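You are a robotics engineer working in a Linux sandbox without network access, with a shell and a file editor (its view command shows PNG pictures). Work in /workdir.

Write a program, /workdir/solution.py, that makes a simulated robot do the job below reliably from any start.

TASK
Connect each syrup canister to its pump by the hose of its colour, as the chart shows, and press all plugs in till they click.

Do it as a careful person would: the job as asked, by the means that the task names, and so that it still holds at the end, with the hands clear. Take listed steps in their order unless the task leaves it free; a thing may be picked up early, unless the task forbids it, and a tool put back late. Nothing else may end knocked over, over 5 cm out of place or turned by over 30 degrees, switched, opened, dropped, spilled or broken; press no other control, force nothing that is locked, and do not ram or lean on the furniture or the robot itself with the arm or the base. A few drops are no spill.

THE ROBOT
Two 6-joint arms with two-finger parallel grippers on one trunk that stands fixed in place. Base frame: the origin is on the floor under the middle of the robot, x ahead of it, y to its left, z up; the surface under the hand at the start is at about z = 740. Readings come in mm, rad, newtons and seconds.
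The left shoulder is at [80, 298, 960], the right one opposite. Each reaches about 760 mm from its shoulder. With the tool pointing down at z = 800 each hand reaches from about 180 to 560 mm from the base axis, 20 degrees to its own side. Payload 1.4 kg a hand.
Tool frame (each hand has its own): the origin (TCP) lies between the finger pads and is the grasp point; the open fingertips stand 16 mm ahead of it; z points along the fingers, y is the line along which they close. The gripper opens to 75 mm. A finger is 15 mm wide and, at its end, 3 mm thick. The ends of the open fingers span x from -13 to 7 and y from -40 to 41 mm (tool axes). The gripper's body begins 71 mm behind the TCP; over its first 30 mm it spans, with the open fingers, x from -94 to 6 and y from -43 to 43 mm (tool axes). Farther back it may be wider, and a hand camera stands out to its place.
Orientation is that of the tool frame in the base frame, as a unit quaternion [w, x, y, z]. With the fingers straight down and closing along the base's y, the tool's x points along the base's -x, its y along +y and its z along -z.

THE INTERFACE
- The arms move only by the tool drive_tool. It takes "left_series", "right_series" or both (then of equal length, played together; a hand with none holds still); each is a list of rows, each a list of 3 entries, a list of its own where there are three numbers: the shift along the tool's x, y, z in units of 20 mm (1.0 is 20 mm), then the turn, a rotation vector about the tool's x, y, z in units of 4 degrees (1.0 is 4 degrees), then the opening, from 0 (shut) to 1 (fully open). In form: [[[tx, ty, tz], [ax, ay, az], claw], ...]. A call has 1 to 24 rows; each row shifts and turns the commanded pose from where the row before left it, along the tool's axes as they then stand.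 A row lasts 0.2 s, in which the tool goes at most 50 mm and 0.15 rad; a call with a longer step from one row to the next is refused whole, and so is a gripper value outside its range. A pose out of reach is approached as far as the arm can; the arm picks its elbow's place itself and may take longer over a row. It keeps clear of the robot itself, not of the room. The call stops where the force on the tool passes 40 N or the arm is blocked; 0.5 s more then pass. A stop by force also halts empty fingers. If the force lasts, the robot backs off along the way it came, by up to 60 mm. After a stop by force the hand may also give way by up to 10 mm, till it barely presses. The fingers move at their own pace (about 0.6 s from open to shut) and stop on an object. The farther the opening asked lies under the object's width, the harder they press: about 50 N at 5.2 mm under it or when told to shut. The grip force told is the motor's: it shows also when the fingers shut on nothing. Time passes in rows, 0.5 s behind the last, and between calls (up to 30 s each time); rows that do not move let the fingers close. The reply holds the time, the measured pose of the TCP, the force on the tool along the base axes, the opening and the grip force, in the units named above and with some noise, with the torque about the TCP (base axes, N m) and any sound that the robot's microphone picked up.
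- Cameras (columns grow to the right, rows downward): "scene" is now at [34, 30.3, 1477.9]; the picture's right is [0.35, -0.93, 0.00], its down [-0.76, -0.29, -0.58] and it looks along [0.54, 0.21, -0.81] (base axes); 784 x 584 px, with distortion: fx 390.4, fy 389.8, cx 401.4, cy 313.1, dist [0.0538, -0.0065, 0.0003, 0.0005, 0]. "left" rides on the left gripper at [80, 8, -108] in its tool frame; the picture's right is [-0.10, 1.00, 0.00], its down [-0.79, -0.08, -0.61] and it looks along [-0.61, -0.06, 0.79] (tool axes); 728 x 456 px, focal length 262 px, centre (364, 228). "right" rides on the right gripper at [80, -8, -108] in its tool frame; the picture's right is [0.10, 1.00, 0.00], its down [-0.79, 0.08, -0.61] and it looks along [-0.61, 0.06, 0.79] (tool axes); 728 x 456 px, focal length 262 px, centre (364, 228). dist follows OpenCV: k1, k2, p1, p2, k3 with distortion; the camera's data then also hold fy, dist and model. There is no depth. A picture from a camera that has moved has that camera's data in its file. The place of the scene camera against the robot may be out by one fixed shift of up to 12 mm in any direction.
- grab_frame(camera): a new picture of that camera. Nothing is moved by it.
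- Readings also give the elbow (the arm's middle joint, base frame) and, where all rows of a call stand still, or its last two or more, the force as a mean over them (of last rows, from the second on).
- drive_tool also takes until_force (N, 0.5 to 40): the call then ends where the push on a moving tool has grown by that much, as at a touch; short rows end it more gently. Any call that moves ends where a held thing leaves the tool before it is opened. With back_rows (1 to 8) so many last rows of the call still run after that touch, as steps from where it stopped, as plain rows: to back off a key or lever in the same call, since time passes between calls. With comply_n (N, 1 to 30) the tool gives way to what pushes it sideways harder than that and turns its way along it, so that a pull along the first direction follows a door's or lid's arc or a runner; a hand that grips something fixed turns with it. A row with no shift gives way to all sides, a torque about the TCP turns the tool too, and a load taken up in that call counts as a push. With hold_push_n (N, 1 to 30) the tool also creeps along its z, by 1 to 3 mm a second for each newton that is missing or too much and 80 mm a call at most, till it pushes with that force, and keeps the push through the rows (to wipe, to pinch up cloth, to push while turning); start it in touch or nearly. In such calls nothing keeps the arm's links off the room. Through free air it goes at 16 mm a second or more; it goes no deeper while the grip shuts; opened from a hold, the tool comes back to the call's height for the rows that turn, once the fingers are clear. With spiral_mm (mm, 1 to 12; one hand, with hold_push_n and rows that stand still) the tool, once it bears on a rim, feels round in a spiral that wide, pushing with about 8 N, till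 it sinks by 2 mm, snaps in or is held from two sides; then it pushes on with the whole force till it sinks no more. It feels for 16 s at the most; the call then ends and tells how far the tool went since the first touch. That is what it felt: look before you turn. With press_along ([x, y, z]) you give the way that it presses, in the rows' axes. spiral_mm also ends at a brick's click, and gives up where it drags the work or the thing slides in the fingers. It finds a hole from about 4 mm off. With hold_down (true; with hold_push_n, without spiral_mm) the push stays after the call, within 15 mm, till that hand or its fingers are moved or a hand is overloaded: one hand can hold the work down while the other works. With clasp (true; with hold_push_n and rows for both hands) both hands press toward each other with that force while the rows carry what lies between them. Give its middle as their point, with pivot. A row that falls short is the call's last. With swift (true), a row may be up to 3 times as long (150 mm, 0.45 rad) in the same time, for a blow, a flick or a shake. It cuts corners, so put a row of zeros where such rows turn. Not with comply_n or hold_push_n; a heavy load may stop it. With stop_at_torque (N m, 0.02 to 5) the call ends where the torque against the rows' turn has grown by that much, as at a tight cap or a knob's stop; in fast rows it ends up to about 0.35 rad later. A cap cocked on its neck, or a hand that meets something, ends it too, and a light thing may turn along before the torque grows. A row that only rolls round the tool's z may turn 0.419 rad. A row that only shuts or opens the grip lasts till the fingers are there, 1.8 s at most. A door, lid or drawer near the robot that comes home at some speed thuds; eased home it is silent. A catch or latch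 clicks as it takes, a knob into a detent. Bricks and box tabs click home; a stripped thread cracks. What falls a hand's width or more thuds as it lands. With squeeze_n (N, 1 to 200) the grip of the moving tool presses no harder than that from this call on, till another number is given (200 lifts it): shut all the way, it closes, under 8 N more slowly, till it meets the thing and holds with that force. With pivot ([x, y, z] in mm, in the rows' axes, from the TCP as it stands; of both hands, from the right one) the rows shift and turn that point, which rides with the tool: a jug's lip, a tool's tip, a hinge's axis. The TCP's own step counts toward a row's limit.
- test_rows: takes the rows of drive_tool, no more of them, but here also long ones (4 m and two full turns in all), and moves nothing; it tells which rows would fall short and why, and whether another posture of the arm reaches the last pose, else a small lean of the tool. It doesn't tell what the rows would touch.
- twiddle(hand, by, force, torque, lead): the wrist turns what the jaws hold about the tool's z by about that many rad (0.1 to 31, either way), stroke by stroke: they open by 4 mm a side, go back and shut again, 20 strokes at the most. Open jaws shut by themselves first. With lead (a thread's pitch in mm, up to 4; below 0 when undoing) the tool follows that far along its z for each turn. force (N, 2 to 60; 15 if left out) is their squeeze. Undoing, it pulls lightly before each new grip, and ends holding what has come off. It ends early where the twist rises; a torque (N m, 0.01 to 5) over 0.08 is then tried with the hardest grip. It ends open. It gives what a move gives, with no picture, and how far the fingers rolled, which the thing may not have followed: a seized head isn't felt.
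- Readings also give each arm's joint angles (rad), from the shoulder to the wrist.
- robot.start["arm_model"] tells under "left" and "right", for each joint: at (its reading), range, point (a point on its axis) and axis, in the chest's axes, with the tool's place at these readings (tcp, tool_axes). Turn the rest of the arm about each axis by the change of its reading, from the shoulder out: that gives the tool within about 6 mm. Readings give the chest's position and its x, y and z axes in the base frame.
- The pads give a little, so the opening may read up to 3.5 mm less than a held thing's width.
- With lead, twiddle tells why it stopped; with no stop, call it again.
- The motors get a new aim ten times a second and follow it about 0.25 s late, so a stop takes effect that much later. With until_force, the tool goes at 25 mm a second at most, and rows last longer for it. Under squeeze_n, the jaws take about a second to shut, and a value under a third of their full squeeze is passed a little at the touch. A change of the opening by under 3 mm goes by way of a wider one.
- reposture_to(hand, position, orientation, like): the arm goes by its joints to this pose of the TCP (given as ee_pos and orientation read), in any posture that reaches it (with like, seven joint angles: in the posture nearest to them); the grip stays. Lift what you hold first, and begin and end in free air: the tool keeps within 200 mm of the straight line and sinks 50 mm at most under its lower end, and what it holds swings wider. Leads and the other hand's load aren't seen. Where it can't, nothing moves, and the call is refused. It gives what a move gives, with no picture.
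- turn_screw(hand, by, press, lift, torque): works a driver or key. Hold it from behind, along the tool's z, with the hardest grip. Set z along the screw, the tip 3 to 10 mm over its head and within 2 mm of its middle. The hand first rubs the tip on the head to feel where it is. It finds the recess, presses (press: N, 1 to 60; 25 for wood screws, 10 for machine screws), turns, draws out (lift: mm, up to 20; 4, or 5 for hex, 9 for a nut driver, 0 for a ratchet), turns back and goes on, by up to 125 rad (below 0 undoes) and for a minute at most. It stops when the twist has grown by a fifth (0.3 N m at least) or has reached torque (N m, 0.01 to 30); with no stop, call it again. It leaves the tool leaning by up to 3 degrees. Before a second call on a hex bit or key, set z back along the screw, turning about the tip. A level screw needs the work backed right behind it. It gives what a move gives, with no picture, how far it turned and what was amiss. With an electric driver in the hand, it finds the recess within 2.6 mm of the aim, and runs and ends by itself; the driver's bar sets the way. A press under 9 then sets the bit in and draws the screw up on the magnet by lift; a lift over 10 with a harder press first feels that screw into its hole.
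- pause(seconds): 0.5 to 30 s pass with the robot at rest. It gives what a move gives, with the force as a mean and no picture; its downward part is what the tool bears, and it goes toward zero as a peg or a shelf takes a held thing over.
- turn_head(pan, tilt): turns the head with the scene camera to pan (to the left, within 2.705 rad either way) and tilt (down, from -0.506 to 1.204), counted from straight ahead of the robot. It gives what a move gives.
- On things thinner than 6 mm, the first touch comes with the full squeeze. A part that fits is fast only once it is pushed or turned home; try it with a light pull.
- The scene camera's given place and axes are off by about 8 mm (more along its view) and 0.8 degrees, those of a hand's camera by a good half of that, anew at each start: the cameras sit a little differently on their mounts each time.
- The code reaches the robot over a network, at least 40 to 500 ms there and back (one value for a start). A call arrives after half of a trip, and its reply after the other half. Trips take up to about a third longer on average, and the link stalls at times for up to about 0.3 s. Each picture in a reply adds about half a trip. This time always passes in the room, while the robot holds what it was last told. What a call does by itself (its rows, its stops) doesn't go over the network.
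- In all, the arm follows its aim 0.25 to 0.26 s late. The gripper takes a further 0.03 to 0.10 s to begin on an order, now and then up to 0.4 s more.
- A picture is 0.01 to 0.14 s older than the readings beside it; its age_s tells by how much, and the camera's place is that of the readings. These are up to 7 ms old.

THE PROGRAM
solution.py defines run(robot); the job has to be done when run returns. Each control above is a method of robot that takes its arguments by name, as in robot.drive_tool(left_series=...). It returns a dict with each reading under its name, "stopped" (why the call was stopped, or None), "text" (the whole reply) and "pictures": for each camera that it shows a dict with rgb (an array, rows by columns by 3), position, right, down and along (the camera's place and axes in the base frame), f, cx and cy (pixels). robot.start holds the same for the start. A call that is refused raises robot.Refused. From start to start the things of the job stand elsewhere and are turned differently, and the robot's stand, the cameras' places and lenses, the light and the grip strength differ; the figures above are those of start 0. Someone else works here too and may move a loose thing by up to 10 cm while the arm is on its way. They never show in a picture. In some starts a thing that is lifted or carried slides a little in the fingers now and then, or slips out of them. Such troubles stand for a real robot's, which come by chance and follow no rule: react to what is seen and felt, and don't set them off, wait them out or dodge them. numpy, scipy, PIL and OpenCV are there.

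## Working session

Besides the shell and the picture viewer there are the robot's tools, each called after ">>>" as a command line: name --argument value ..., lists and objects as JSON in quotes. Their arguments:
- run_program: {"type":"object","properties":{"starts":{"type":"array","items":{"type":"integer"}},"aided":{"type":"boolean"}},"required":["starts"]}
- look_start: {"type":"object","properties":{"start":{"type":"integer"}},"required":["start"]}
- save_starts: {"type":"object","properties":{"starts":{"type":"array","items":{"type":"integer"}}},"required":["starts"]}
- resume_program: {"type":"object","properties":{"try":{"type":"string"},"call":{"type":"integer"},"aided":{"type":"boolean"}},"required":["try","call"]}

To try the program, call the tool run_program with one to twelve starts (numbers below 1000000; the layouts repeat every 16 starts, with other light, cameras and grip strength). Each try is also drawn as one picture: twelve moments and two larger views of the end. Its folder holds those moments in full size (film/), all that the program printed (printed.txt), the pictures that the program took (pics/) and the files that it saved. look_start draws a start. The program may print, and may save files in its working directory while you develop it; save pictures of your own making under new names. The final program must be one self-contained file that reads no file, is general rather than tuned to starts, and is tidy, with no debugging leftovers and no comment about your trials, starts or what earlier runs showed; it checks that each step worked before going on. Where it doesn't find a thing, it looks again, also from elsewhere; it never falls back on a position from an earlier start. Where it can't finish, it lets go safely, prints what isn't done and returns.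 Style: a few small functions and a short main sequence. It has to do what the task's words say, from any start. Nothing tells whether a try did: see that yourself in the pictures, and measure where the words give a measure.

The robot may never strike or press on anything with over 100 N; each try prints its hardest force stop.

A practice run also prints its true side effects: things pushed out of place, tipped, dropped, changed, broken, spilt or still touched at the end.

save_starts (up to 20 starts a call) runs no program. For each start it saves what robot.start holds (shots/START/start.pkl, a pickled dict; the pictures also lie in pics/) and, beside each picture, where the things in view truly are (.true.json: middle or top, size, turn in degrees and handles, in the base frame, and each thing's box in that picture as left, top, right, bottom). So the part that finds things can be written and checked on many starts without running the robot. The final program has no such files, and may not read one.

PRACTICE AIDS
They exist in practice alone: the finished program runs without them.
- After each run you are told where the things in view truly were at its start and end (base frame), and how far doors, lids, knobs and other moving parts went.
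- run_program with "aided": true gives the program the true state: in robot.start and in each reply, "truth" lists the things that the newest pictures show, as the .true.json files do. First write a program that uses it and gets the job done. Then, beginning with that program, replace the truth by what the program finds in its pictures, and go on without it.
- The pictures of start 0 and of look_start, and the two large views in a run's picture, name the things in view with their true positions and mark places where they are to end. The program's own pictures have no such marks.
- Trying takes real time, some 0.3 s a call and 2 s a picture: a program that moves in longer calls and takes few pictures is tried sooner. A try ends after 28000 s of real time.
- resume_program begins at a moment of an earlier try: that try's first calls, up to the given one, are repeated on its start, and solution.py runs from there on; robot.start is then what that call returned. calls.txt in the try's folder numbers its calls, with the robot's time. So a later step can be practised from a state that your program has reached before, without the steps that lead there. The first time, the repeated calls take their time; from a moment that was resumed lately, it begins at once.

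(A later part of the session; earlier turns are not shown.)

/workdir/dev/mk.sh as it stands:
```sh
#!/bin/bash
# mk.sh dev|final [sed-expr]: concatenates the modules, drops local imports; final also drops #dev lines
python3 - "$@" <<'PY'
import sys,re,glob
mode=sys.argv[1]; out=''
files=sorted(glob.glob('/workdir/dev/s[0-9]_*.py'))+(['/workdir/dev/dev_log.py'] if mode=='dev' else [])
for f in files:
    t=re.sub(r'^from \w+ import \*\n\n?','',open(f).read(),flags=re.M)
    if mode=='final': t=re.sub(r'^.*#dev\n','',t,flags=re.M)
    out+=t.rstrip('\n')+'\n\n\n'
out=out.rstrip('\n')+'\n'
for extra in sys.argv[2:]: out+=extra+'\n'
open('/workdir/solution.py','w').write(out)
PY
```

```bash
cd /workdir; mkdir -p dev/bak3; cp dev/s[0-9]_*.py dev/bak3/; dev/mk.sh dev "MOST_STEPS=30"; python3 -c "import solution" && echo ok; python3 -m pyflakes solution.py 2>&1 | head; cat dev/ev.py; cat dev/t_job.py | head -40
```

```text
ok
python3.13: No module named pyflakes
import sys,re,glob
# compact event list of runs
for run in sys.argv[1:]:
  for d in sorted(glob.glob(f'/workdir/runs/{run}*')):
    print('=====',d.split('/')[-1]); cur=''; n=0; last=''; F=''
    for l in open(d+'/printed.txt'):
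        l=l.rstrip()
        m=re.match(r'\s*(\d+) c(\d+) p(\d+) (\w+) ?(.*)',l)
        if m:
            t,c,p,tag,rest=m.groups()
            if tag=='CHOSEN':
                if cur: print(cur)
                w=rest.split(); cur=f'{t}s p{p} {w[0]} {w[1]} '; n=0
            elif tag=='revised': plan=re.sub(r'Plan\(|\)|goal.*\]|open \d+|cost |s [\d.]+ ','',rest)
            elif tag=='top': plug=re.sub(r'view Plug\(|\)|\.\d+(?=[ \]])|\.(?=[ \]])','',rest)
            elif tag=='shut': cur+=f'{plug} {plan} o{rest.split()[0]} '
            elif tag=='hover': cur+=f'h{p} m{len(rest[1:rest.index("]")].split())} out{rest.split()[-1]} '
            elif tag=='probe': n+=1
            elif tag=='press': F=rest.split()[0]
            elif tag=='SEATED': print(re.sub(' +',' ',cur+f'probes {n} F{F} OK')); cur=''
            elif tag.isupper(): cur+=f' {tag} {rest[:60]} '
        elif 'truth' not in l and "['heard: snap']" not in l and 'stops so far' not in l.replace("None ['stops","X") .replace('X so far','stops so far') or ('!!' in l and 'None' not in l):
            if l!=last: print(re.sub(' +',' ',cur),'->',l.strip()[:170]); cur=''
            last=l
from t_plan import *
from s6_job import *
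import s6_job
exec(open('dev_log.py').read())
class Mock:
    def __init__(s,start): s.start=start
for st in map(int,sys.argv[1:]):
    c,sc,room=world(st); start=pickle.load(open(f'../shots/{st}/start.pkl','rb'))
    arms={s:Arm(Mock(start),s,room) for s in SIDES}
    park={s:arms[s].solve(frame(-UP,[0,-o,0],[110,560*o,1010])) for s,o in zip(SIDES,(1,-1))}
    for s in SIDES:
        t=time.time(); v=calibration_views(arms[s]); print(st,s,len(v),sum(x[1] for x in v),'%.1fs'%(time.time()-t),end=' ')
        t=time.time(); print(sum(room.route(s,a[0],b[0],50) is None for a,b in zip(v[:10],v[1:])),room.route(s,arms[s].q,park[s],50) is None,'%.2fs'%((time.time()-t)/11))
    for col,pump,lid in JOB:
        pl=Planner(room,col,pump); ps=[p for p in loose_plugs(room,sc,col) if p.pin[0]<0]
        plan=ps and pl.best(ps[0])
        if plan:
            arm=arms[plan.side]; t=time.time(); sv=side_view(arm,plan); a=arm.solve(hover_tool(plan.grasp)); b=arm.solve(hover_tool(plan.goal))
            r=[room.route(plan.side,park[plan.side],sv,40),room.route(plan.side,sv,a,40),room.route(plan.side,b,park[plan.side],30)]
            on=Planner(room,col,lid); L=sorted(pl.landings(plan,on),key=lambda o:o[0]); path=pl.carry(plan,a,b,on)
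            print('  ',col,fmt(plan),[x and len(x) for x in r],path and (len(path),int(max(arm.linkage.tool(q)[2,3] for q in path))),[(round(float(x),1),*map(int,(y-plan.goal.place[:3,3])[:2])) for x,y,w in L[:2]],'%.1fs'%(time.time()-t),end=' ')
            room.seated[pump]=col; room.hoses[col]=room.hoses[col][:0]
            if plan.seats and L:
                pl=Planner(room,col,lid); out=unit((L[0][1]-plan.goal.place[:3,3])*[1,1,0]); plan=pl.best(Plug(L[0][1],unit(out-UP),1))
                if plan:
                    arm=arms[plan.side]; path=pl.carry(plan,arm.solve(hover_tool(plan.grasp)),arm.solve(hover_tool(plan.goal)),None); print('B',plan.side,plan.seats,round(plan.cost,1),path and len(path),end='')
                else: print('B none',end='')
            print()
        room.seated[pump]=room.seated[lid]=col
```

```bash
cd /workdir; dev/mk.sh dev "MOST_STEPS=4" "_ins = Job.insert" "def _insert(self, arm, socket, plan):
    _ins(self, arm, socket, plan)
    if not hasattr(self, 'once'): self.once = self.misses[self.colour] = 3" "Job.insert = _insert"; python3 -c "import solution" && echo ok
```

```text
ok
```

>>> run_program --starts '[0,1,2]' --aided true

```text
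start 0: the program ran to its end; ended at 261 s after 136 calls; force stops 0; side effects: none; picture: runs/015_start0/film.png
truly, at the start (base frame, mm): yellow hose middle [405.0, 582.0, 743.0]; yellow hose plug middle [261.0, 550.0, 746.0], turned -93.0 degrees; yellow hose plug middle [546.0, 537.0, 746.0], turned -93.0 degrees; orange hose middle [529.0, -92.0, 745.0]; orange hose plug middle [384.0, -68.0, 747.0], turned -83.0 degrees; orange hose plug middle [666.0, -37.0, 746.0], turned -83.0 degrees; green hose middle [416.0, -13.0, 743.0]; green hose plug middle [269.0, 8.0, 746.0], turned -83.0 degrees; green hose plug middle [552.0, 44.0, 746.0], turned -83.0 degrees; red hose middle [393.0, 648.0, 743.0]; red hose plug middle [254.0, 599.0, 746.0], turned -86.0 degrees; red hose plug middle [538.0, 619.0, 746.0], turned -86.0 degrees; blue hose middle [400.0, 432.0, 743.0]; blue hose plug middle [273.0, 356.0, 746.0], turned -74.0 degrees; purple hose middle [441.0, -100.0, 743.0]; purple hose plug middle [294.0, -82.0, 746.0], turned -82.0 degrees
truly, at the end (base frame, mm): yellow hose middle [484.0, 310.0, 886.0]; yellow hose plug middle [405.0, 248.0, 808.0], turned -52.0 degrees; yellow hose plug middle [495.0, 360.0, 873.0], turned -157.0 degrees; orange hose middle [529.0, -92.0, 745.0]; orange hose plug middle [382.0, -69.0, 747.0], turned -85.0 degrees; orange hose plug middle [666.0, -37.0, 746.0], turned -83.0 degrees; green hose middle [317.0, 365.0, 746.0]; green hose plug middle [280.0, 512.0, 747.0], turned -124.0 degrees; green hose plug middle [350.0, 210.0, 747.0], turned 161.0 degrees; red hose middle [393.0, 648.0, 743.0]; red hose plug middle [254.0, 599.0, 746.0], turned -86.0 degrees; red hose plug middle [538.0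, 619.0, 746.0], turned -86.0 degrees; blue hose middle [400.0, 432.0, 743.0]; blue hose plug middle [273.0, 356.0, 746.0], turned -74.0 degrees; blue hose plug middle [548.0, 433.0, 746.0], turned -74.0 degrees; purple hose middle [441.0, -100.0, 743.0]
 truth left [([261.0, 550.0, 746.0], -93.0, 90), ([546.0, 537.0, 746.0], -93.0, 90)]
  194 c94 p94 top view Plug([265.9 546.1 742.9] yaw 177 dip 1 q 0.87)
  194 c94 p94 revised Plan(direct left a55 cost 0.4 g 0.3 open 22 roll 0 s 0.0 goal [403. 242.] dir 14)
  199 c100 p94 down [0.88 1.57 0.85]
  200 c101 p94 shut 12.1 [1.32 1.51 0.93]
  202 c102 p94 landing 1 [-159.   43.  225.] 10.9
          truth left [([405.0, 252.0, 850.0], -52.0, 2), ([262.0, 449.0, 757.0], 132.0, 38)]
  211 c105 p105 hover [2 1 0 3 4] [ 0.45 -0.11  0.03] 1.25
  213 c107 p105 probe [1.5 0. ] [ 2.66  0.25 -5.89]
  216 c108 p105 press 5 [2.46 1.12 6.36] [-0.6, 0.7, 5.5] False
          !! drive_tool None ['heard: snap']
  216 c109 p105 press 9 [ 3.8   0.99 11.63] [-8.5, -0.3, 18.8] True
  218 c110 p105 SEATED yellow 2
          truth scene [([405.0, 248.0, 808.0], -52.0, 1), ([255.0, 467.0, 757.0], 167.0, 39)]
  225 c114 p114 survey {2: 'yellow'} set()
  225 c114 p114 candidate yellow Plug([259.3 471.1 742.5] yaw 180 dip 1 q 0.81) Plan(direct left a55 cost 0.3 g 0.3 open 22 roll 0 s 0.0 goal [496. 353.] dir -1) 0.0 0
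  225 c114 p114 candidate yellow Plug([358.7 369.4 786.8] yaw -51 dip -0 q 0.46) None 4.8 0
  225 c114 p114 CHOSEN yellow 6 Plan(direct left a55 cost 0.3 g 0.3 open 22 roll 0 s 0.0 goal [496. 353.] dir -1)
          truth left [([405.0, 248.0, 808.0], -52.0, 1), ([255.0, 467.0, 757.0], 167.0, 39)]
  230 c116 p116 side view Plug([258.4 463.3 752.9] yaw 134 dip 47 q 0.85) Plug([258.3 463.5 753.4] yaw 137 dip 50 q 0.84)
  230 c116 p116 revised Plan(direct left a55 cost 0.0 g 0.0 open 40 roll 0 s 0.0 goal [496. 353.] dir -1)
          truth left [([405.0, 248.0, 808.0], -52.0, 1), ([255.0, 467.0, 757.0], 167.0, 39)]
  234 c118 p118 top view Plug([258.5 463.4 753.7] yaw 137 dip 51 q 0.85)
  234 c118 p118 revised Plan(direct left a55 cost 0.0 g 0.0 open 40 roll -0 s 0.0 goal [496. 353.] dir -1)
  239 c124 p118 down [ 1.71  0.94 -1.35]
  240 c125 p118 shut 12.3 [ 1.33  1.46 -1.55]
  242 c126 p118 landing -1 [-12.   0.  84.] 1.8
          truth left [([405.0, 248.0, 808.0], -52.0, 1), ([491.0, 364.0, 918.0], -157.0, 1)]
  246 c128 p128 hover [9 8 6] [ 0.15 -0.58 -0.2 ] 0.0
  249 c130 p128 probe [1.5 0. ] [ 2.08 -1.23 -7.43]
  251 c131 p128 press 5 [ 3.01 -0.37  6.94] [-2.9, 0.3, 7.6] False
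          !! drive_tool None ['heard: snap']
  253 c132 p128 press 9 [ 3.87 -2.06 12.05] [-8.3, -0.8, 14.0] True
  254 c133 p128 SEATED yellow 6
not connected: orange, green, red, blue, purple

start 1: the program ran to its end; ended at 291 s after 131 calls; force stops 0; side effects: none; picture: runs/015_start1/film.png
truly, at the start (base frame, mm): yellow hose middle [467.0, 487.0, 743.0]; yellow hose plug middle [344.0, 405.0, 746.0], turned -72.0 degrees; orange hose middle [370.0, -164.0, 745.0]; orange hose plug middle [227.0, -126.0, 746.0], turned -89.0 degrees; orange hose plug middle [512.0, -123.0, 747.0], turned -90.0 degrees; green hose middle [395.0, -17.0, 743.0]; green hose plug middle [254.0, 28.0, 746.0], turned -92.0 degrees; green hose plug middle [539.0, 16.0, 746.0], turned -92.0 degrees; red hose middle [414.0, 632.0, 743.0]; red hose plug middle [275.0, 581.0, 746.0], turned -85.0 degrees; red hose plug middle [559.0, 605.0, 746.0], turned -85.0 degrees; blue hose middle [373.0, 469.0, 745.0]; blue hose plug middle [235.0, 418.0, 746.0], turned -85.0 degrees; purple hose middle [457.0, -161.0, 743.0]; purple hose plug middle [316.0, -115.0, 746.0], turned -93.0 degrees; purple hose plug middle [601.0, -128.0, 746.0], turned -92.0 degrees
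truly, at the end (base frame, mm): yellow hose middle [467.0, 487.0, 743.0]; yellow hose plug middle [344.0, 405.0, 746.0], turned -72.0 degrees; yellow hose plug middle [614.0, 495.0, 746.0], turned -72.0 degrees; orange hose middle [369.0, -168.0, 745.0]; orange hose plug middle [222.0, -140.0, 746.0], turned -85.0 degrees; orange hose plug middle [512.0, -123.0, 747.0], turned -90.0 degrees; green hose middle [480.0, 174.0, 896.0]; green hose plug middle [405.0, 136.0, 808.0], turned -67.0 degrees; green hose plug middle [495.0, 248.0, 873.0], turned 28.0 degrees; red hose middle [213.0, 482.0, 747.0]; red hose plug middle [242.0, 340.0, 747.0], turned -13.0 degrees; red hose plug middle [250.0, 626.0, 746.0], turned 2.0 degrees; blue hose middle [371.0, 469.0, 745.0]; blue hose plug middle [229.0, 423.0, 746.0], turned -89.0 degrees; blue hose plug middle [518.0, 442.0, 747.0], turned -86.0 degrees; purple hose middle [456.0, -161.0, 743.0]
ect left a60 cost 1.3 g 0.8 open 26 roll 0 s 0.0 goal [402. 129.] dir -1)
          truth left [([254.0, 28.0, 746.0], -92.0, 90), ([539.0, 16.0, 746.0], -92.0, 90)]
  213 c92 p92 top view Plug([248.7  23.1 744.5] yaw 175 dip 1 q 0.87)
  213 c92 p92 revised Plan(direct left a60 cost 1.5 g 1.0 open 26 roll -0 s 0.0 goal [402. 129.] dir -1)
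  218 c95 p92 down [ 0.56  1.   -0.78]
  219 c96 p92 shut 12.0 [ 0.14  0.   -0.47]
  220 c97 p92 landing -1 [-146.  -57.  225.] 9.7
          truth left [([402.0, 136.0, 853.0], -68.0, 1), ([316.0, -91.0, 758.0], 94.0, 32)]
  228 c100 p100 hover [5 4 3] [-0.14 -0.08 -0.11] -1.0
  232 c102 p100 probe [1.5 0. ] [ 1.71 -0.02 -7.22]
  234 c103 p100 press 5 [2.73 1.73 6.9 ] [0.1, 1.1, 5.8] False
          !! drive_tool None ['heard: snap']
  236 c104 p100 press 9 [ 3.16  2.69 12.48] [-2.9, 1.3, 12.7] True
  237 c105 p100 SEATED green 4
          truth scene [([405.0, 136.0, 808.0], -67.0, 1), ([318.0, -100.0, 756.0], 83.0, 44)]
  245 c109 p109 survey {4: 'green'} set()
  245 c109 p109 candidate green Plug([ 314.3 -106.8  744.3] yaw -156 dip 1 q 0.86) Plan(direct left a55 cost 0.7 g 0.7 open 26 roll 0 s 0.0 goal [495. 239.] dir -1) 8.0 0
  245 c109 p109 CHOSEN green 8 Plan(direct left a55 cost 0.7 g 0.7 open 26 roll 0 s 0.0 goal [495. 239.] dir -1)
          truth left [([405.0, 136.0, 808.0], -67.0, 1), ([318.0, -100.0, 756.0], 83.0, 44)]
  254 c112 p112 side view Plug([ 314.8 -112.9  744.7] yaw 178 dip 3 q 0.87) Plug([ 311.8 -106.   753.5] yaw -143 dip 42 q 0.88)
  254 c112 p112 revised Plan(direct left a55 cost 0.0 g 0.0 open 40 roll 0 s 0.0 goal [495. 239.] dir -1)
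          truth left [([405.0, 136.0, 808.0], -67.0, 1), ([318.0, -100.0, 756.0], 83.0, 44)]
  260 c114 p114 top view Plug([ 311.  -105.8  753.8] yaw -140 dip 44 q 0.88)
  260 c114 p114 revised Plan(direct left a55 cost 0.0 g 0.0 open 40 roll 0 s 0.0 goal [495. 239.] dir -1)
  266 c119 p114 down [-0.9  -0.06 -1.29]
  268 c120 p114 shut 12.4 [-0.6  -0.37 -1.79]
  269 c121 p114 landing 1 [-12.   0.  84.] 2.8
          truth left [([405.0, 136.0, 808.0], -67.0, 1), ([491.0, 245.0, 915.0], 28.0, 2)]
  274 c123 p123 hover [11 10  9  8  7  6] [-0.1  -0.33 -0.04] 1.5
  277 c125 p123 probe [1.5 0. ] [ 1.85  1.5  -7.33]
  280 c126 p123 press 5 [2.23 0.16 7.42] [-3.2, 0.3, 5.4] False
          !! drive_tool None ['heard: snap']
  281 c127 p123 press 9 [ 2.95  2.74 12.38] [-5.1, 0.3, 10.8] True
  283 c128 p123 SEATED green 8
not connected: yellow, orange, red, blue, purple

start 2: the program ran to its end; ended at 283 s after 138 calls; force stops 0; side effects: none; picture: runs/015_start2/film.png
truly, at the start (base frame, mm): yellow hose middle [465.0, 329.0, 743.0]; yellow hose plug middle [318.0, 324.0, 746.0], turned -104.0 degrees; orange hose middle [407.0, -320.0, 743.0]; orange hose plug middle [259.0, -332.0, 746.0], turned -70.0 degrees; orange hose plug middle [527.0, -235.0, 746.0], turned -70.0 degrees; green hose middle [454.0, -183.0, 743.0]; green hose plug middle [325.0, -110.0, 746.0], turned -105.0 degrees; green hose plug middle [602.0, -180.0, 746.0], turned -104.0 degrees; red hose middle [380.0, 489.0, 744.0]; red hose plug middle [236.0, 441.0, 746.0], turned -88.0 degrees; red hose plug middle [530.0, 475.0, 748.0], turned -72.0 degrees; blue hose middle [443.0, 447.0, 745.0]; blue hose plug middle [312.0, 389.0, 747.0], turned -78.0 degrees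; blue hose plug middle [579.0, 407.0, 746.0], turned -94.0 degrees; purple hose middle [530.0, -187.0, 749.0]; purple hose plug middle [381.0, -151.0, 752.0], turned -89.0 degrees
truly, at the end (base frame, mm): yellow hose middle [465.0, 329.0, 743.0]; yellow hose plug middle [318.0, 324.0, 746.0], turned -104.0 degrees; orange hose middle [407.0, -320.0, 743.0]; orange hose plug middle [259.0, -332.0, 746.0], turned -70.0 degrees; orange hose plug middle [527.0, -235.0, 746.0], turned -70.0 degrees; green hose middle [454.0, -183.0, 743.0]; green hose plug middle [325.0, -111.0, 746.0], turned -104.0 degrees; green hose plug middle [602.0, -180.0, 746.0], turned -104.0 degrees; red hose middle [462.0, 166.0, 903.0]; red hose plug middle [405.0, 204.0, 808.0], turned -53.0 degrees; red hose plug middle [495.0, 92.0, 873.0], turned -158.0 degrees; blue hose middle [411.0, -87.0, 757.0]; blue hose plug middle [285.0, -116.0, 747.0], turned 128.0 degrees; blue hose plug middle [461.0, 30.0, 777.0], turned 153.0 degrees; purple hose middle [530.0, -187.0, 749.0]; purple hose plug middle [381.0, -151.0, 752.0], turned -88.0 degrees
goal [383. 213.] dir 16)
  209 c99 p94 down [-1.69 -0.12  0.83]
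  210 c100 p94 shut 11.8 [-2.2   0.72  1.16]
  212 c101 p94 landing 1 [-132.   78.  225.] 8.9
          truth left [([403.0, 205.0, 852.0], -53.0, 1), ([294.0, 427.0, 758.0], 129.0, 34)]
  221 c104 p104 hover [1 0 2 3] [ 0.18 -0.35  0.26] 1.25
  224 c106 p104 probe [1.5 0. ] [ 1.46  0.57 -8.27]
  226 c107 p104 press 5 [1.53 2.2  8.07] [-3.3, 2.2, 7.8] False
          !! drive_tool None ['heard: snap']
  228 c108 p104 press 9 [ 1.58  3.75 13.83] [-2.8, 0.4, 10.5] True
  229 c109 p104 SEATED red 1
          truth scene [([405.0, 204.0, 808.0], -53.0, 0), ([290.0, 445.0, 756.0], 154.0, 46)]
  236 c113 p113 survey {1: 'red'} set()
  236 c113 p113 candidate red Plug([264.9 458.  747.4] yaw 165 dip 1 q 0.82) Plan(direct left a55 cost 0.4 g 0.4 open 22 roll 0 s 0.0 goal [476. 104.] dir 1) 0.0 0
  236 c113 p113 CHOSEN red 9 Plan(direct left a55 cost 0.4 g 0.4 open 22 roll 0 s 0.0 goal [476. 104.] dir 1)
          truth left [([405.0, 204.0, 808.0], -53.0, 0), ([290.0, 445.0, 756.0], 154.0, 46)]
  240 c115 p115 side view Plug([268.6 457.1 747.7] yaw 168 dip 2 q 0.89) Plug([268.3 457.2 748. ] yaw 165 dip 5 q 0.84)
  240 c115 p115 revised Plan(direct left a55 cost 0.0 g 0.0 open 22 roll 0 s 0.0 goal [476. 104.] dir 1)
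          truth left [([405.0, 204.0, 808.0], -53.0, 0), ([290.0, 445.0, 756.0], 154.0, 46)]
  246 c117 p117 top view Plug([263.1 451.3 756.6] yaw 135 dip 41 q 0.84)
  246 c117 p117 revised Plan(direct left a55 cost 0.0 g 0.0 open 40 roll -0 s 0.0 goal [476. 104.] dir 1)
          truth left [([405.0, 204.0, 808.0], -53.0, 0), ([290.0, 445.0, 756.0], 154.0, 46)]
  250 c119 p119 top view Plug([263.1 451.2 757.1] yaw 130 dip 44 q 0.86)
  250 c119 p119 revised Plan(direct left a55 cost 0.0 g 0.0 open 40 roll 0 s 0.0 goal [476. 104.] dir 1)
  257 c125 p119 down [ 0.75  0.17 -0.24]
  258 c126 p119 shut 11.8 [ 1.15  0.24 -0.28]
  260 c127 p119 landing -1 [-12.  -0.  84.] 2.2
          truth left [([405.0, 204.0, 808.0], -53.0, 0), ([495.0, 92.0, 920.0], -159.0, 0)]
  265 c129 p129 hover [ 7  8  9 10 11] [-0.1   0.41 -0.06] -0.75
  268 c131 p129 probe [1.5 0. ] [ 1.95  0.29 -8.44]
  271 c132 p129 press 5 [1.55 1.   6.68] [-2.1, 1.1, 6.6] False
  272 c133 p129 press 9 [1.8  2.72 8.89] [-4.4, 1.1, 13.3] False
          !! drive_tool None ['heard: snap']
  273 c134 p129 press 11 [ 1.39  3.76 12.7 ] [-4.1, 1.2, 11.7] True
  274 c135 p129 SEATED red 9
not connected: yellow, orange, green, blue, purple
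```

```bash
cd /workdir; python3 dev/ev.py 015; grep -h "chart" runs/015_start*/printed.txt; grep -v truth runs/015_start0/printed.txt | sed -n '18,75p' | cut -c1-220
```

```text
===== 015_start0
105s p49 green 4 [264 4 743] yaw -174 dip -1 q 0.88 direct left a60 2.7 g 2.2 roll 13 dir -1 o12.7 h68 m3 out0.75 probes 1 F9 OK
 UNPLUG green 4 Plan(STAGE left a55 cost 0.8 g 0.0 open 26 roll 0 s  -> !! drive_tool None ['heard: pop']
183s p90 yellow 2 [265 546 742] yaw 177 dip 1 q 0.87 direct left a55 0.4 g 0.3 roll 0 dir 14 o12.1 h105 m5 out1.25 probes 1 F9 OK
225s p114 yellow 6 [258 463 753] yaw 137 dip 51 q 0.85 direct left a55 0.0 g 0.0 roll -0 dir -1 o12.3 h128 m3 out0.0 probes 1 F9 OK
 -> not connected: orange, green, red, blue, purple
===== 015_start1
117s p48 red 1 [280 576 745] yaw -176 dip 0 q 0.87 direct left a55 0.9 g 0.8 roll 0 dir -16 o12.0 h63 m8 out2.0 probes 1 F9 OK
 UNPLUG red 1 Plan(STAGE left a55 cost 0.9 g 0.1 open 26 roll 0 s 0.  -> !! drive_tool None ['heard: pop']
197s p88 green 4 [248 23 744] yaw 175 dip 1 q 0.87 direct left a60 1.5 g 1.0 roll -0 dir -1 o12.0 h100 m3 out-1.0 probes 1 F9 OK
245s p109 green 8 [ 311 -105 753] yaw -140 dip 44 q 0.88 direct left a55 0.0 g 0.0 roll 0 dir -1 o12.4 h123 m6 out1.5 probes 1 F9 OK
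 -> not connected: yellow, orange, red, blue, purple
===== 015_start2
112s p49 blue 5 [287 396 748 ] yaw -165 dip 2 q 0.88 direct left a55 0.2 g 0.2 roll 0 dir 1 o11.9 h65 m2 out-1.25 probes 1 F11 OK
 UNPLUG blue 5 Plan(STAGE right a55 cost 0.8 g 0.0 open 26 roll 0 s  -> !! drive_tool None ['heard: pop']
195s p90 red 1 [193 442 748] yaw -166 dip -1 q 0.89 direct left a55 0.5 g 0.4 roll -0 dir 16 o11.8 h104 m4 out1.25 probes 1 F9 OK
236s p113 red 9 [263 451 757] yaw 130 dip 44 q 0.86 direct left a55 0.0 g 0.0 roll 0 dir 1 o11.8 h129 m5 out-0.75 probes 1 F11 OK
 -> not connected: yellow, orange, green, blue, purple
  105 c48 p46 chart [yellow, orange, green, red, blue, purple] [2 0 4 1 5 3] [0 1 2 3 4 5] 0.21366769075393677 0.2660772204399109 [0.82 0.78 0.7  0.83 0.85 0.28]
  117 c47 p45 chart [yellow, orange, green, red, blue, purple] [2 0 4 1 5 3] [0 1 2 3 4 5] 0.21539074182510376 0.3144974112510681 [0.8  0.77 0.74 0.72 0.76 0.77]
  112 c48 p46 chart [yellow, orange, green, red, blue, purple] [2 0 4 1 5 3] [0 1 2 3 4 5] 0.1513330340385437 0.37691211700439453 [0.81 0.82 0.69 0.8  0.84 0.8 ]
  105 c49 p49 candidate green Plug([544.1  36.7 742.4] yaw 7 dip -0 q 0.85) Plan(STAGE right a-75 cost 10.8 g 5.3 open 30 roll 25 s 0.0 goal [290. -24.] dir 134) 0.0 2.8
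  105 c49 p49 candidate green Plug([266.1   4.8 742.5] yaw -175 dip 1 q 0.85) Plan(direct left a60 cost 1.7 g 1.2 open 26 roll -0 s 0.0 goal [402. 130.] dir -1) 0.0 1.0
  105 c49 p49 candidate red Plug([538.  610.1 742.4] yaw 1 dip -0 q 0.87) Plan(direct left a55 cost 3.8 g 3.7 open 34 roll 0 s 0.1 goal [404. 298.] dir -16) 8.0 2.8
  105 c49 p49 candidate red Plug([258.1 595.5 742.5] yaw -178 dip 1 q 0.87) Plan(direct left a55 cost 0.7 g 0.7 open 26 roll 0 s 0.1 goal [404. 298.] dir -16) 8.0 0.6
  105 c49 p49 candidate blue Plug([274.1 352.8 742.5] yaw -165 dip 1 q 0.83) Plan(STAGE left a90 cost 5.8 g 0.4 open 22 roll 0 s 0.0 goal [247. 486.] dir 179) 0.0 2.8
  105 c49 p49 candidate orange Plug([379.3 -73.1 742.6] yaw -175 dip 2 q 0.85) Plan(direct left a60 cost 3.1 g 2.6 open 30 roll 13 s 0.0 goal [405. 354.] dir -16) 5.4 2.8
  105 c49 p49 candidate orange Plug([655.3 -45.7 742.5] yaw 8 dip -1 q 0.85) Plan(STAGE right a-60 cost 8.5 g 2.5 open 26 roll 25 s 0.0 goal [242. 126.] dir 112) 0.0 1.4
  105 c49 p49 CHOSEN green 4 Plan(direct left a60 cost 1.7 g 1.2 open 26 roll -0 s 0.0 goal [402. 130.] dir -1)
  118 c52 p52 side view Plug([264.5   3.1 742.5] yaw -171 dip -0 q 0.90) Plug([264.4   3.6 742.6] yaw -173 dip -1 q 0.87)
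  118 c52 p52 revised Plan(direct left a60 cost 2.9 g 2.4 open 30 roll 0 s 0.0 goal [402. 130.] dir -1)
  122 c54 p54 top view Plug([264.    4.6 743.1] yaw -174 dip -1 q 0.88)
  122 c54 p54 revised Plan(direct left a60 cost 2.7 g 2.2 open 30 roll 13 s 0.0 goal [402. 130.] dir -1)
  130 c63 p54 down [0.59 0.39 2.12]
  131 c64 p54 shut 12.7 [-0.46 -0.63  0.95]
  133 c65 p54 landing -1 [-146.  -58.  226.] 9.9
  140 c68 p68 hover [5 4 3] [-0.15 -0.12  0.35] 0.75
  143 c70 p68 probe [1.5 0. ] [-0.    0.47 -7.07]
  145 c71 p68 press 5 [2.14 1.57 7.61] [-3.5, 0.5, 8.3] False
          !! drive_tool None ['heard: snap']
  146 c72 p68 press 9 [ 3.62  1.24 12.27] [-4.5, 0.1, 13.7] True
  148 c73 p68 SEATED green 4
  155 c77 p77 survey {4: 'green'} set()
  155 c77 p77 UNPLUG green 4 Plan(STAGE left a55 cost 0.8 g 0.0 open 26 roll 0 s 0.4 goal [246. 486.] dir 179)
  164 c81 p77 gripped 12.3
          !! drive_tool None ['heard: pop']
  165 c82 p77 pull 0 23.327160500986906 12.3 [0.3, 0.7, -1.7]
  166 c83 p77 landing 0 [132.  -2. 290.] 9.4
  183 c90 p90 survey {} set()
  183 c90 p90 candidate red Plug([537.8 610.1 742.6] yaw 1 dip -0 q 0.87) Plan(direct left a55 cost 3.8 g 3.7 open 34 roll -0 s 0.1 goal [404. 298.] dir -16) 8.0 2.8
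  183 c90 p90 candidate red Plug([257.9 595.5 742.7] yaw -178 dip 1 q 0.86) Plan(direct left a55 cost 0.7 g 0.7 open 26 roll 0 s 0.1 goal [404. 298.] dir -16) 8.0 0.6
  183 c90 p90 candidate orange Plug([377.8 -73.6 742.8] yaw -177 dip 2 q 0.86) Plan(direct left a60 cost 3.3 g 2.8 open 30 roll 13 s 0.0 goal [405. 354.] dir -16) 0.0 2.8
  183 c90 p90 candidate orange Plug([655.1 -45.7 742.7] yaw 8 dip -1 q 0.85) Plan(STAGE right a-60 cost 8.4 g 2.4 open 26 roll 25 s 0.0 goal [242. 126.] dir 112) 0.0 1.4
  183 c90 p90 candidate yellow Plug([544.7 528.4 742.7] yaw -6 dip -0 q 0.86) Plan(direct left a55 cost 3.7 g 3.7 open 34 roll 0 s 0.0 goal [403. 242.] dir 14) 0.0 4.4
  183 c90 p90 candidate yellow Plug([265.4 546.7 742.7] yaw 175 dip 1 q 0.85) Plan(direct left a55 cost 0.4 g 0.3 open 22 roll 0 s 0.0 goal [403. 242.] dir 14) 0.0 0.1
  183 c90 p90 CHOSEN yellow 2 Plan(direct left a55 cost 0.4 g 0.3 open 22 roll 0 s 0.0 goal [403. 242.] dir 14)
  189 c92 p92 side view Plug([266.6 546.7 742.7] yaw 175 dip 1 q 0.87) Plug([266.4 546.6 742.8] yaw 175 dip 1 q 0.86)
  189 c92 p92 revised Plan(direct left a55 cost 0.3 g 0.3 open 22 roll -0 s 0.0 goal [403. 242.] dir 14)
  194 c94 p94 top view Plug([265.9 546.1 742.9] yaw 177 dip 1 q 0.87)
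  194 c94 p94 revised Plan(direct left a55 cost 0.4 g 0.3 open 22 roll 0 s 0.0 goal [403. 242.] dir 14)
  199 c100 p94 down [0.88 1.57 0.85]
  200 c101 p94 shut 12.1 [1.32 1.51 0.93]
  202 c102 p94 landing 1 [-159.   43.  225.] 10.9
  211 c105 p105 hover [2 1 0 3 4] [ 0.45 -0.11  0.03] 1.25
  213 c107 p105 probe [1.5 0. ] [ 2.66  0.25 -5.89]
  216 c108 p105 press 5 [2.46 1.12 6.36] [-0.6, 0.7, 5.5] False
          !! drive_tool None ['heard: snap']
  216 c109 p105 press 9 [ 3.8   0.99 11.63] [-8.5, -0.3, 18.8] True
  218 c110 p105 SEATED yellow 2
  225 c114 p114 survey {2: 'yellow'} set()
  225 c114 p114 candidate yellow Plug([259.3 471.1 742.5] yaw 180 dip 1 q 0.81) Plan(direct left a55 cost 0.3 g 0.3 open 22 roll 0 s 0.0 goal [496. 353.] dir -1) 0.0 0
  225 c114 p114 candidate yellow Plug([358.7 369.4 786.8] yaw -51 dip -0 q 0.46) None 4.8 0
  225 c114 p114 CHOSEN yellow 6 Plan(direct left a55 cost 0.3 g 0.3 open 22 roll 0 s 0.0 goal [496. 353.] dir -1)
  230 c116 p116 side view Plug([258.4 463.3 752.9] yaw 134 dip 47 q 0.85) Plug([258.3 463.5 753.4] yaw 137 dip 50 q 0.84)
  230 c116 p116 revised Plan(direct left a55 cost 0.0 g 0.0 open 40 roll 0 s 0.0 goal [496. 353.] dir -1)
  234 c118 p118 top view Plug([258.5 463.4 753.7] yaw 137 dip 51 q 0.85)
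  234 c118 p118 revised Plan(direct left a55 cost 0.0 g 0.0 open 40 roll -0 s 0.0 goal [496. 353.] dir -1)
  239 c124 p118 down [ 1.71  0.94 -1.35]
  240 c125 p118 shut 12.3 [ 1.33  1.46 -1.55]
```

```bash
cd /workdir; dev/mk.sh dev "MOST_STEPS=30"; python3 -c "import solution" && echo ok
```

```text
ok
```

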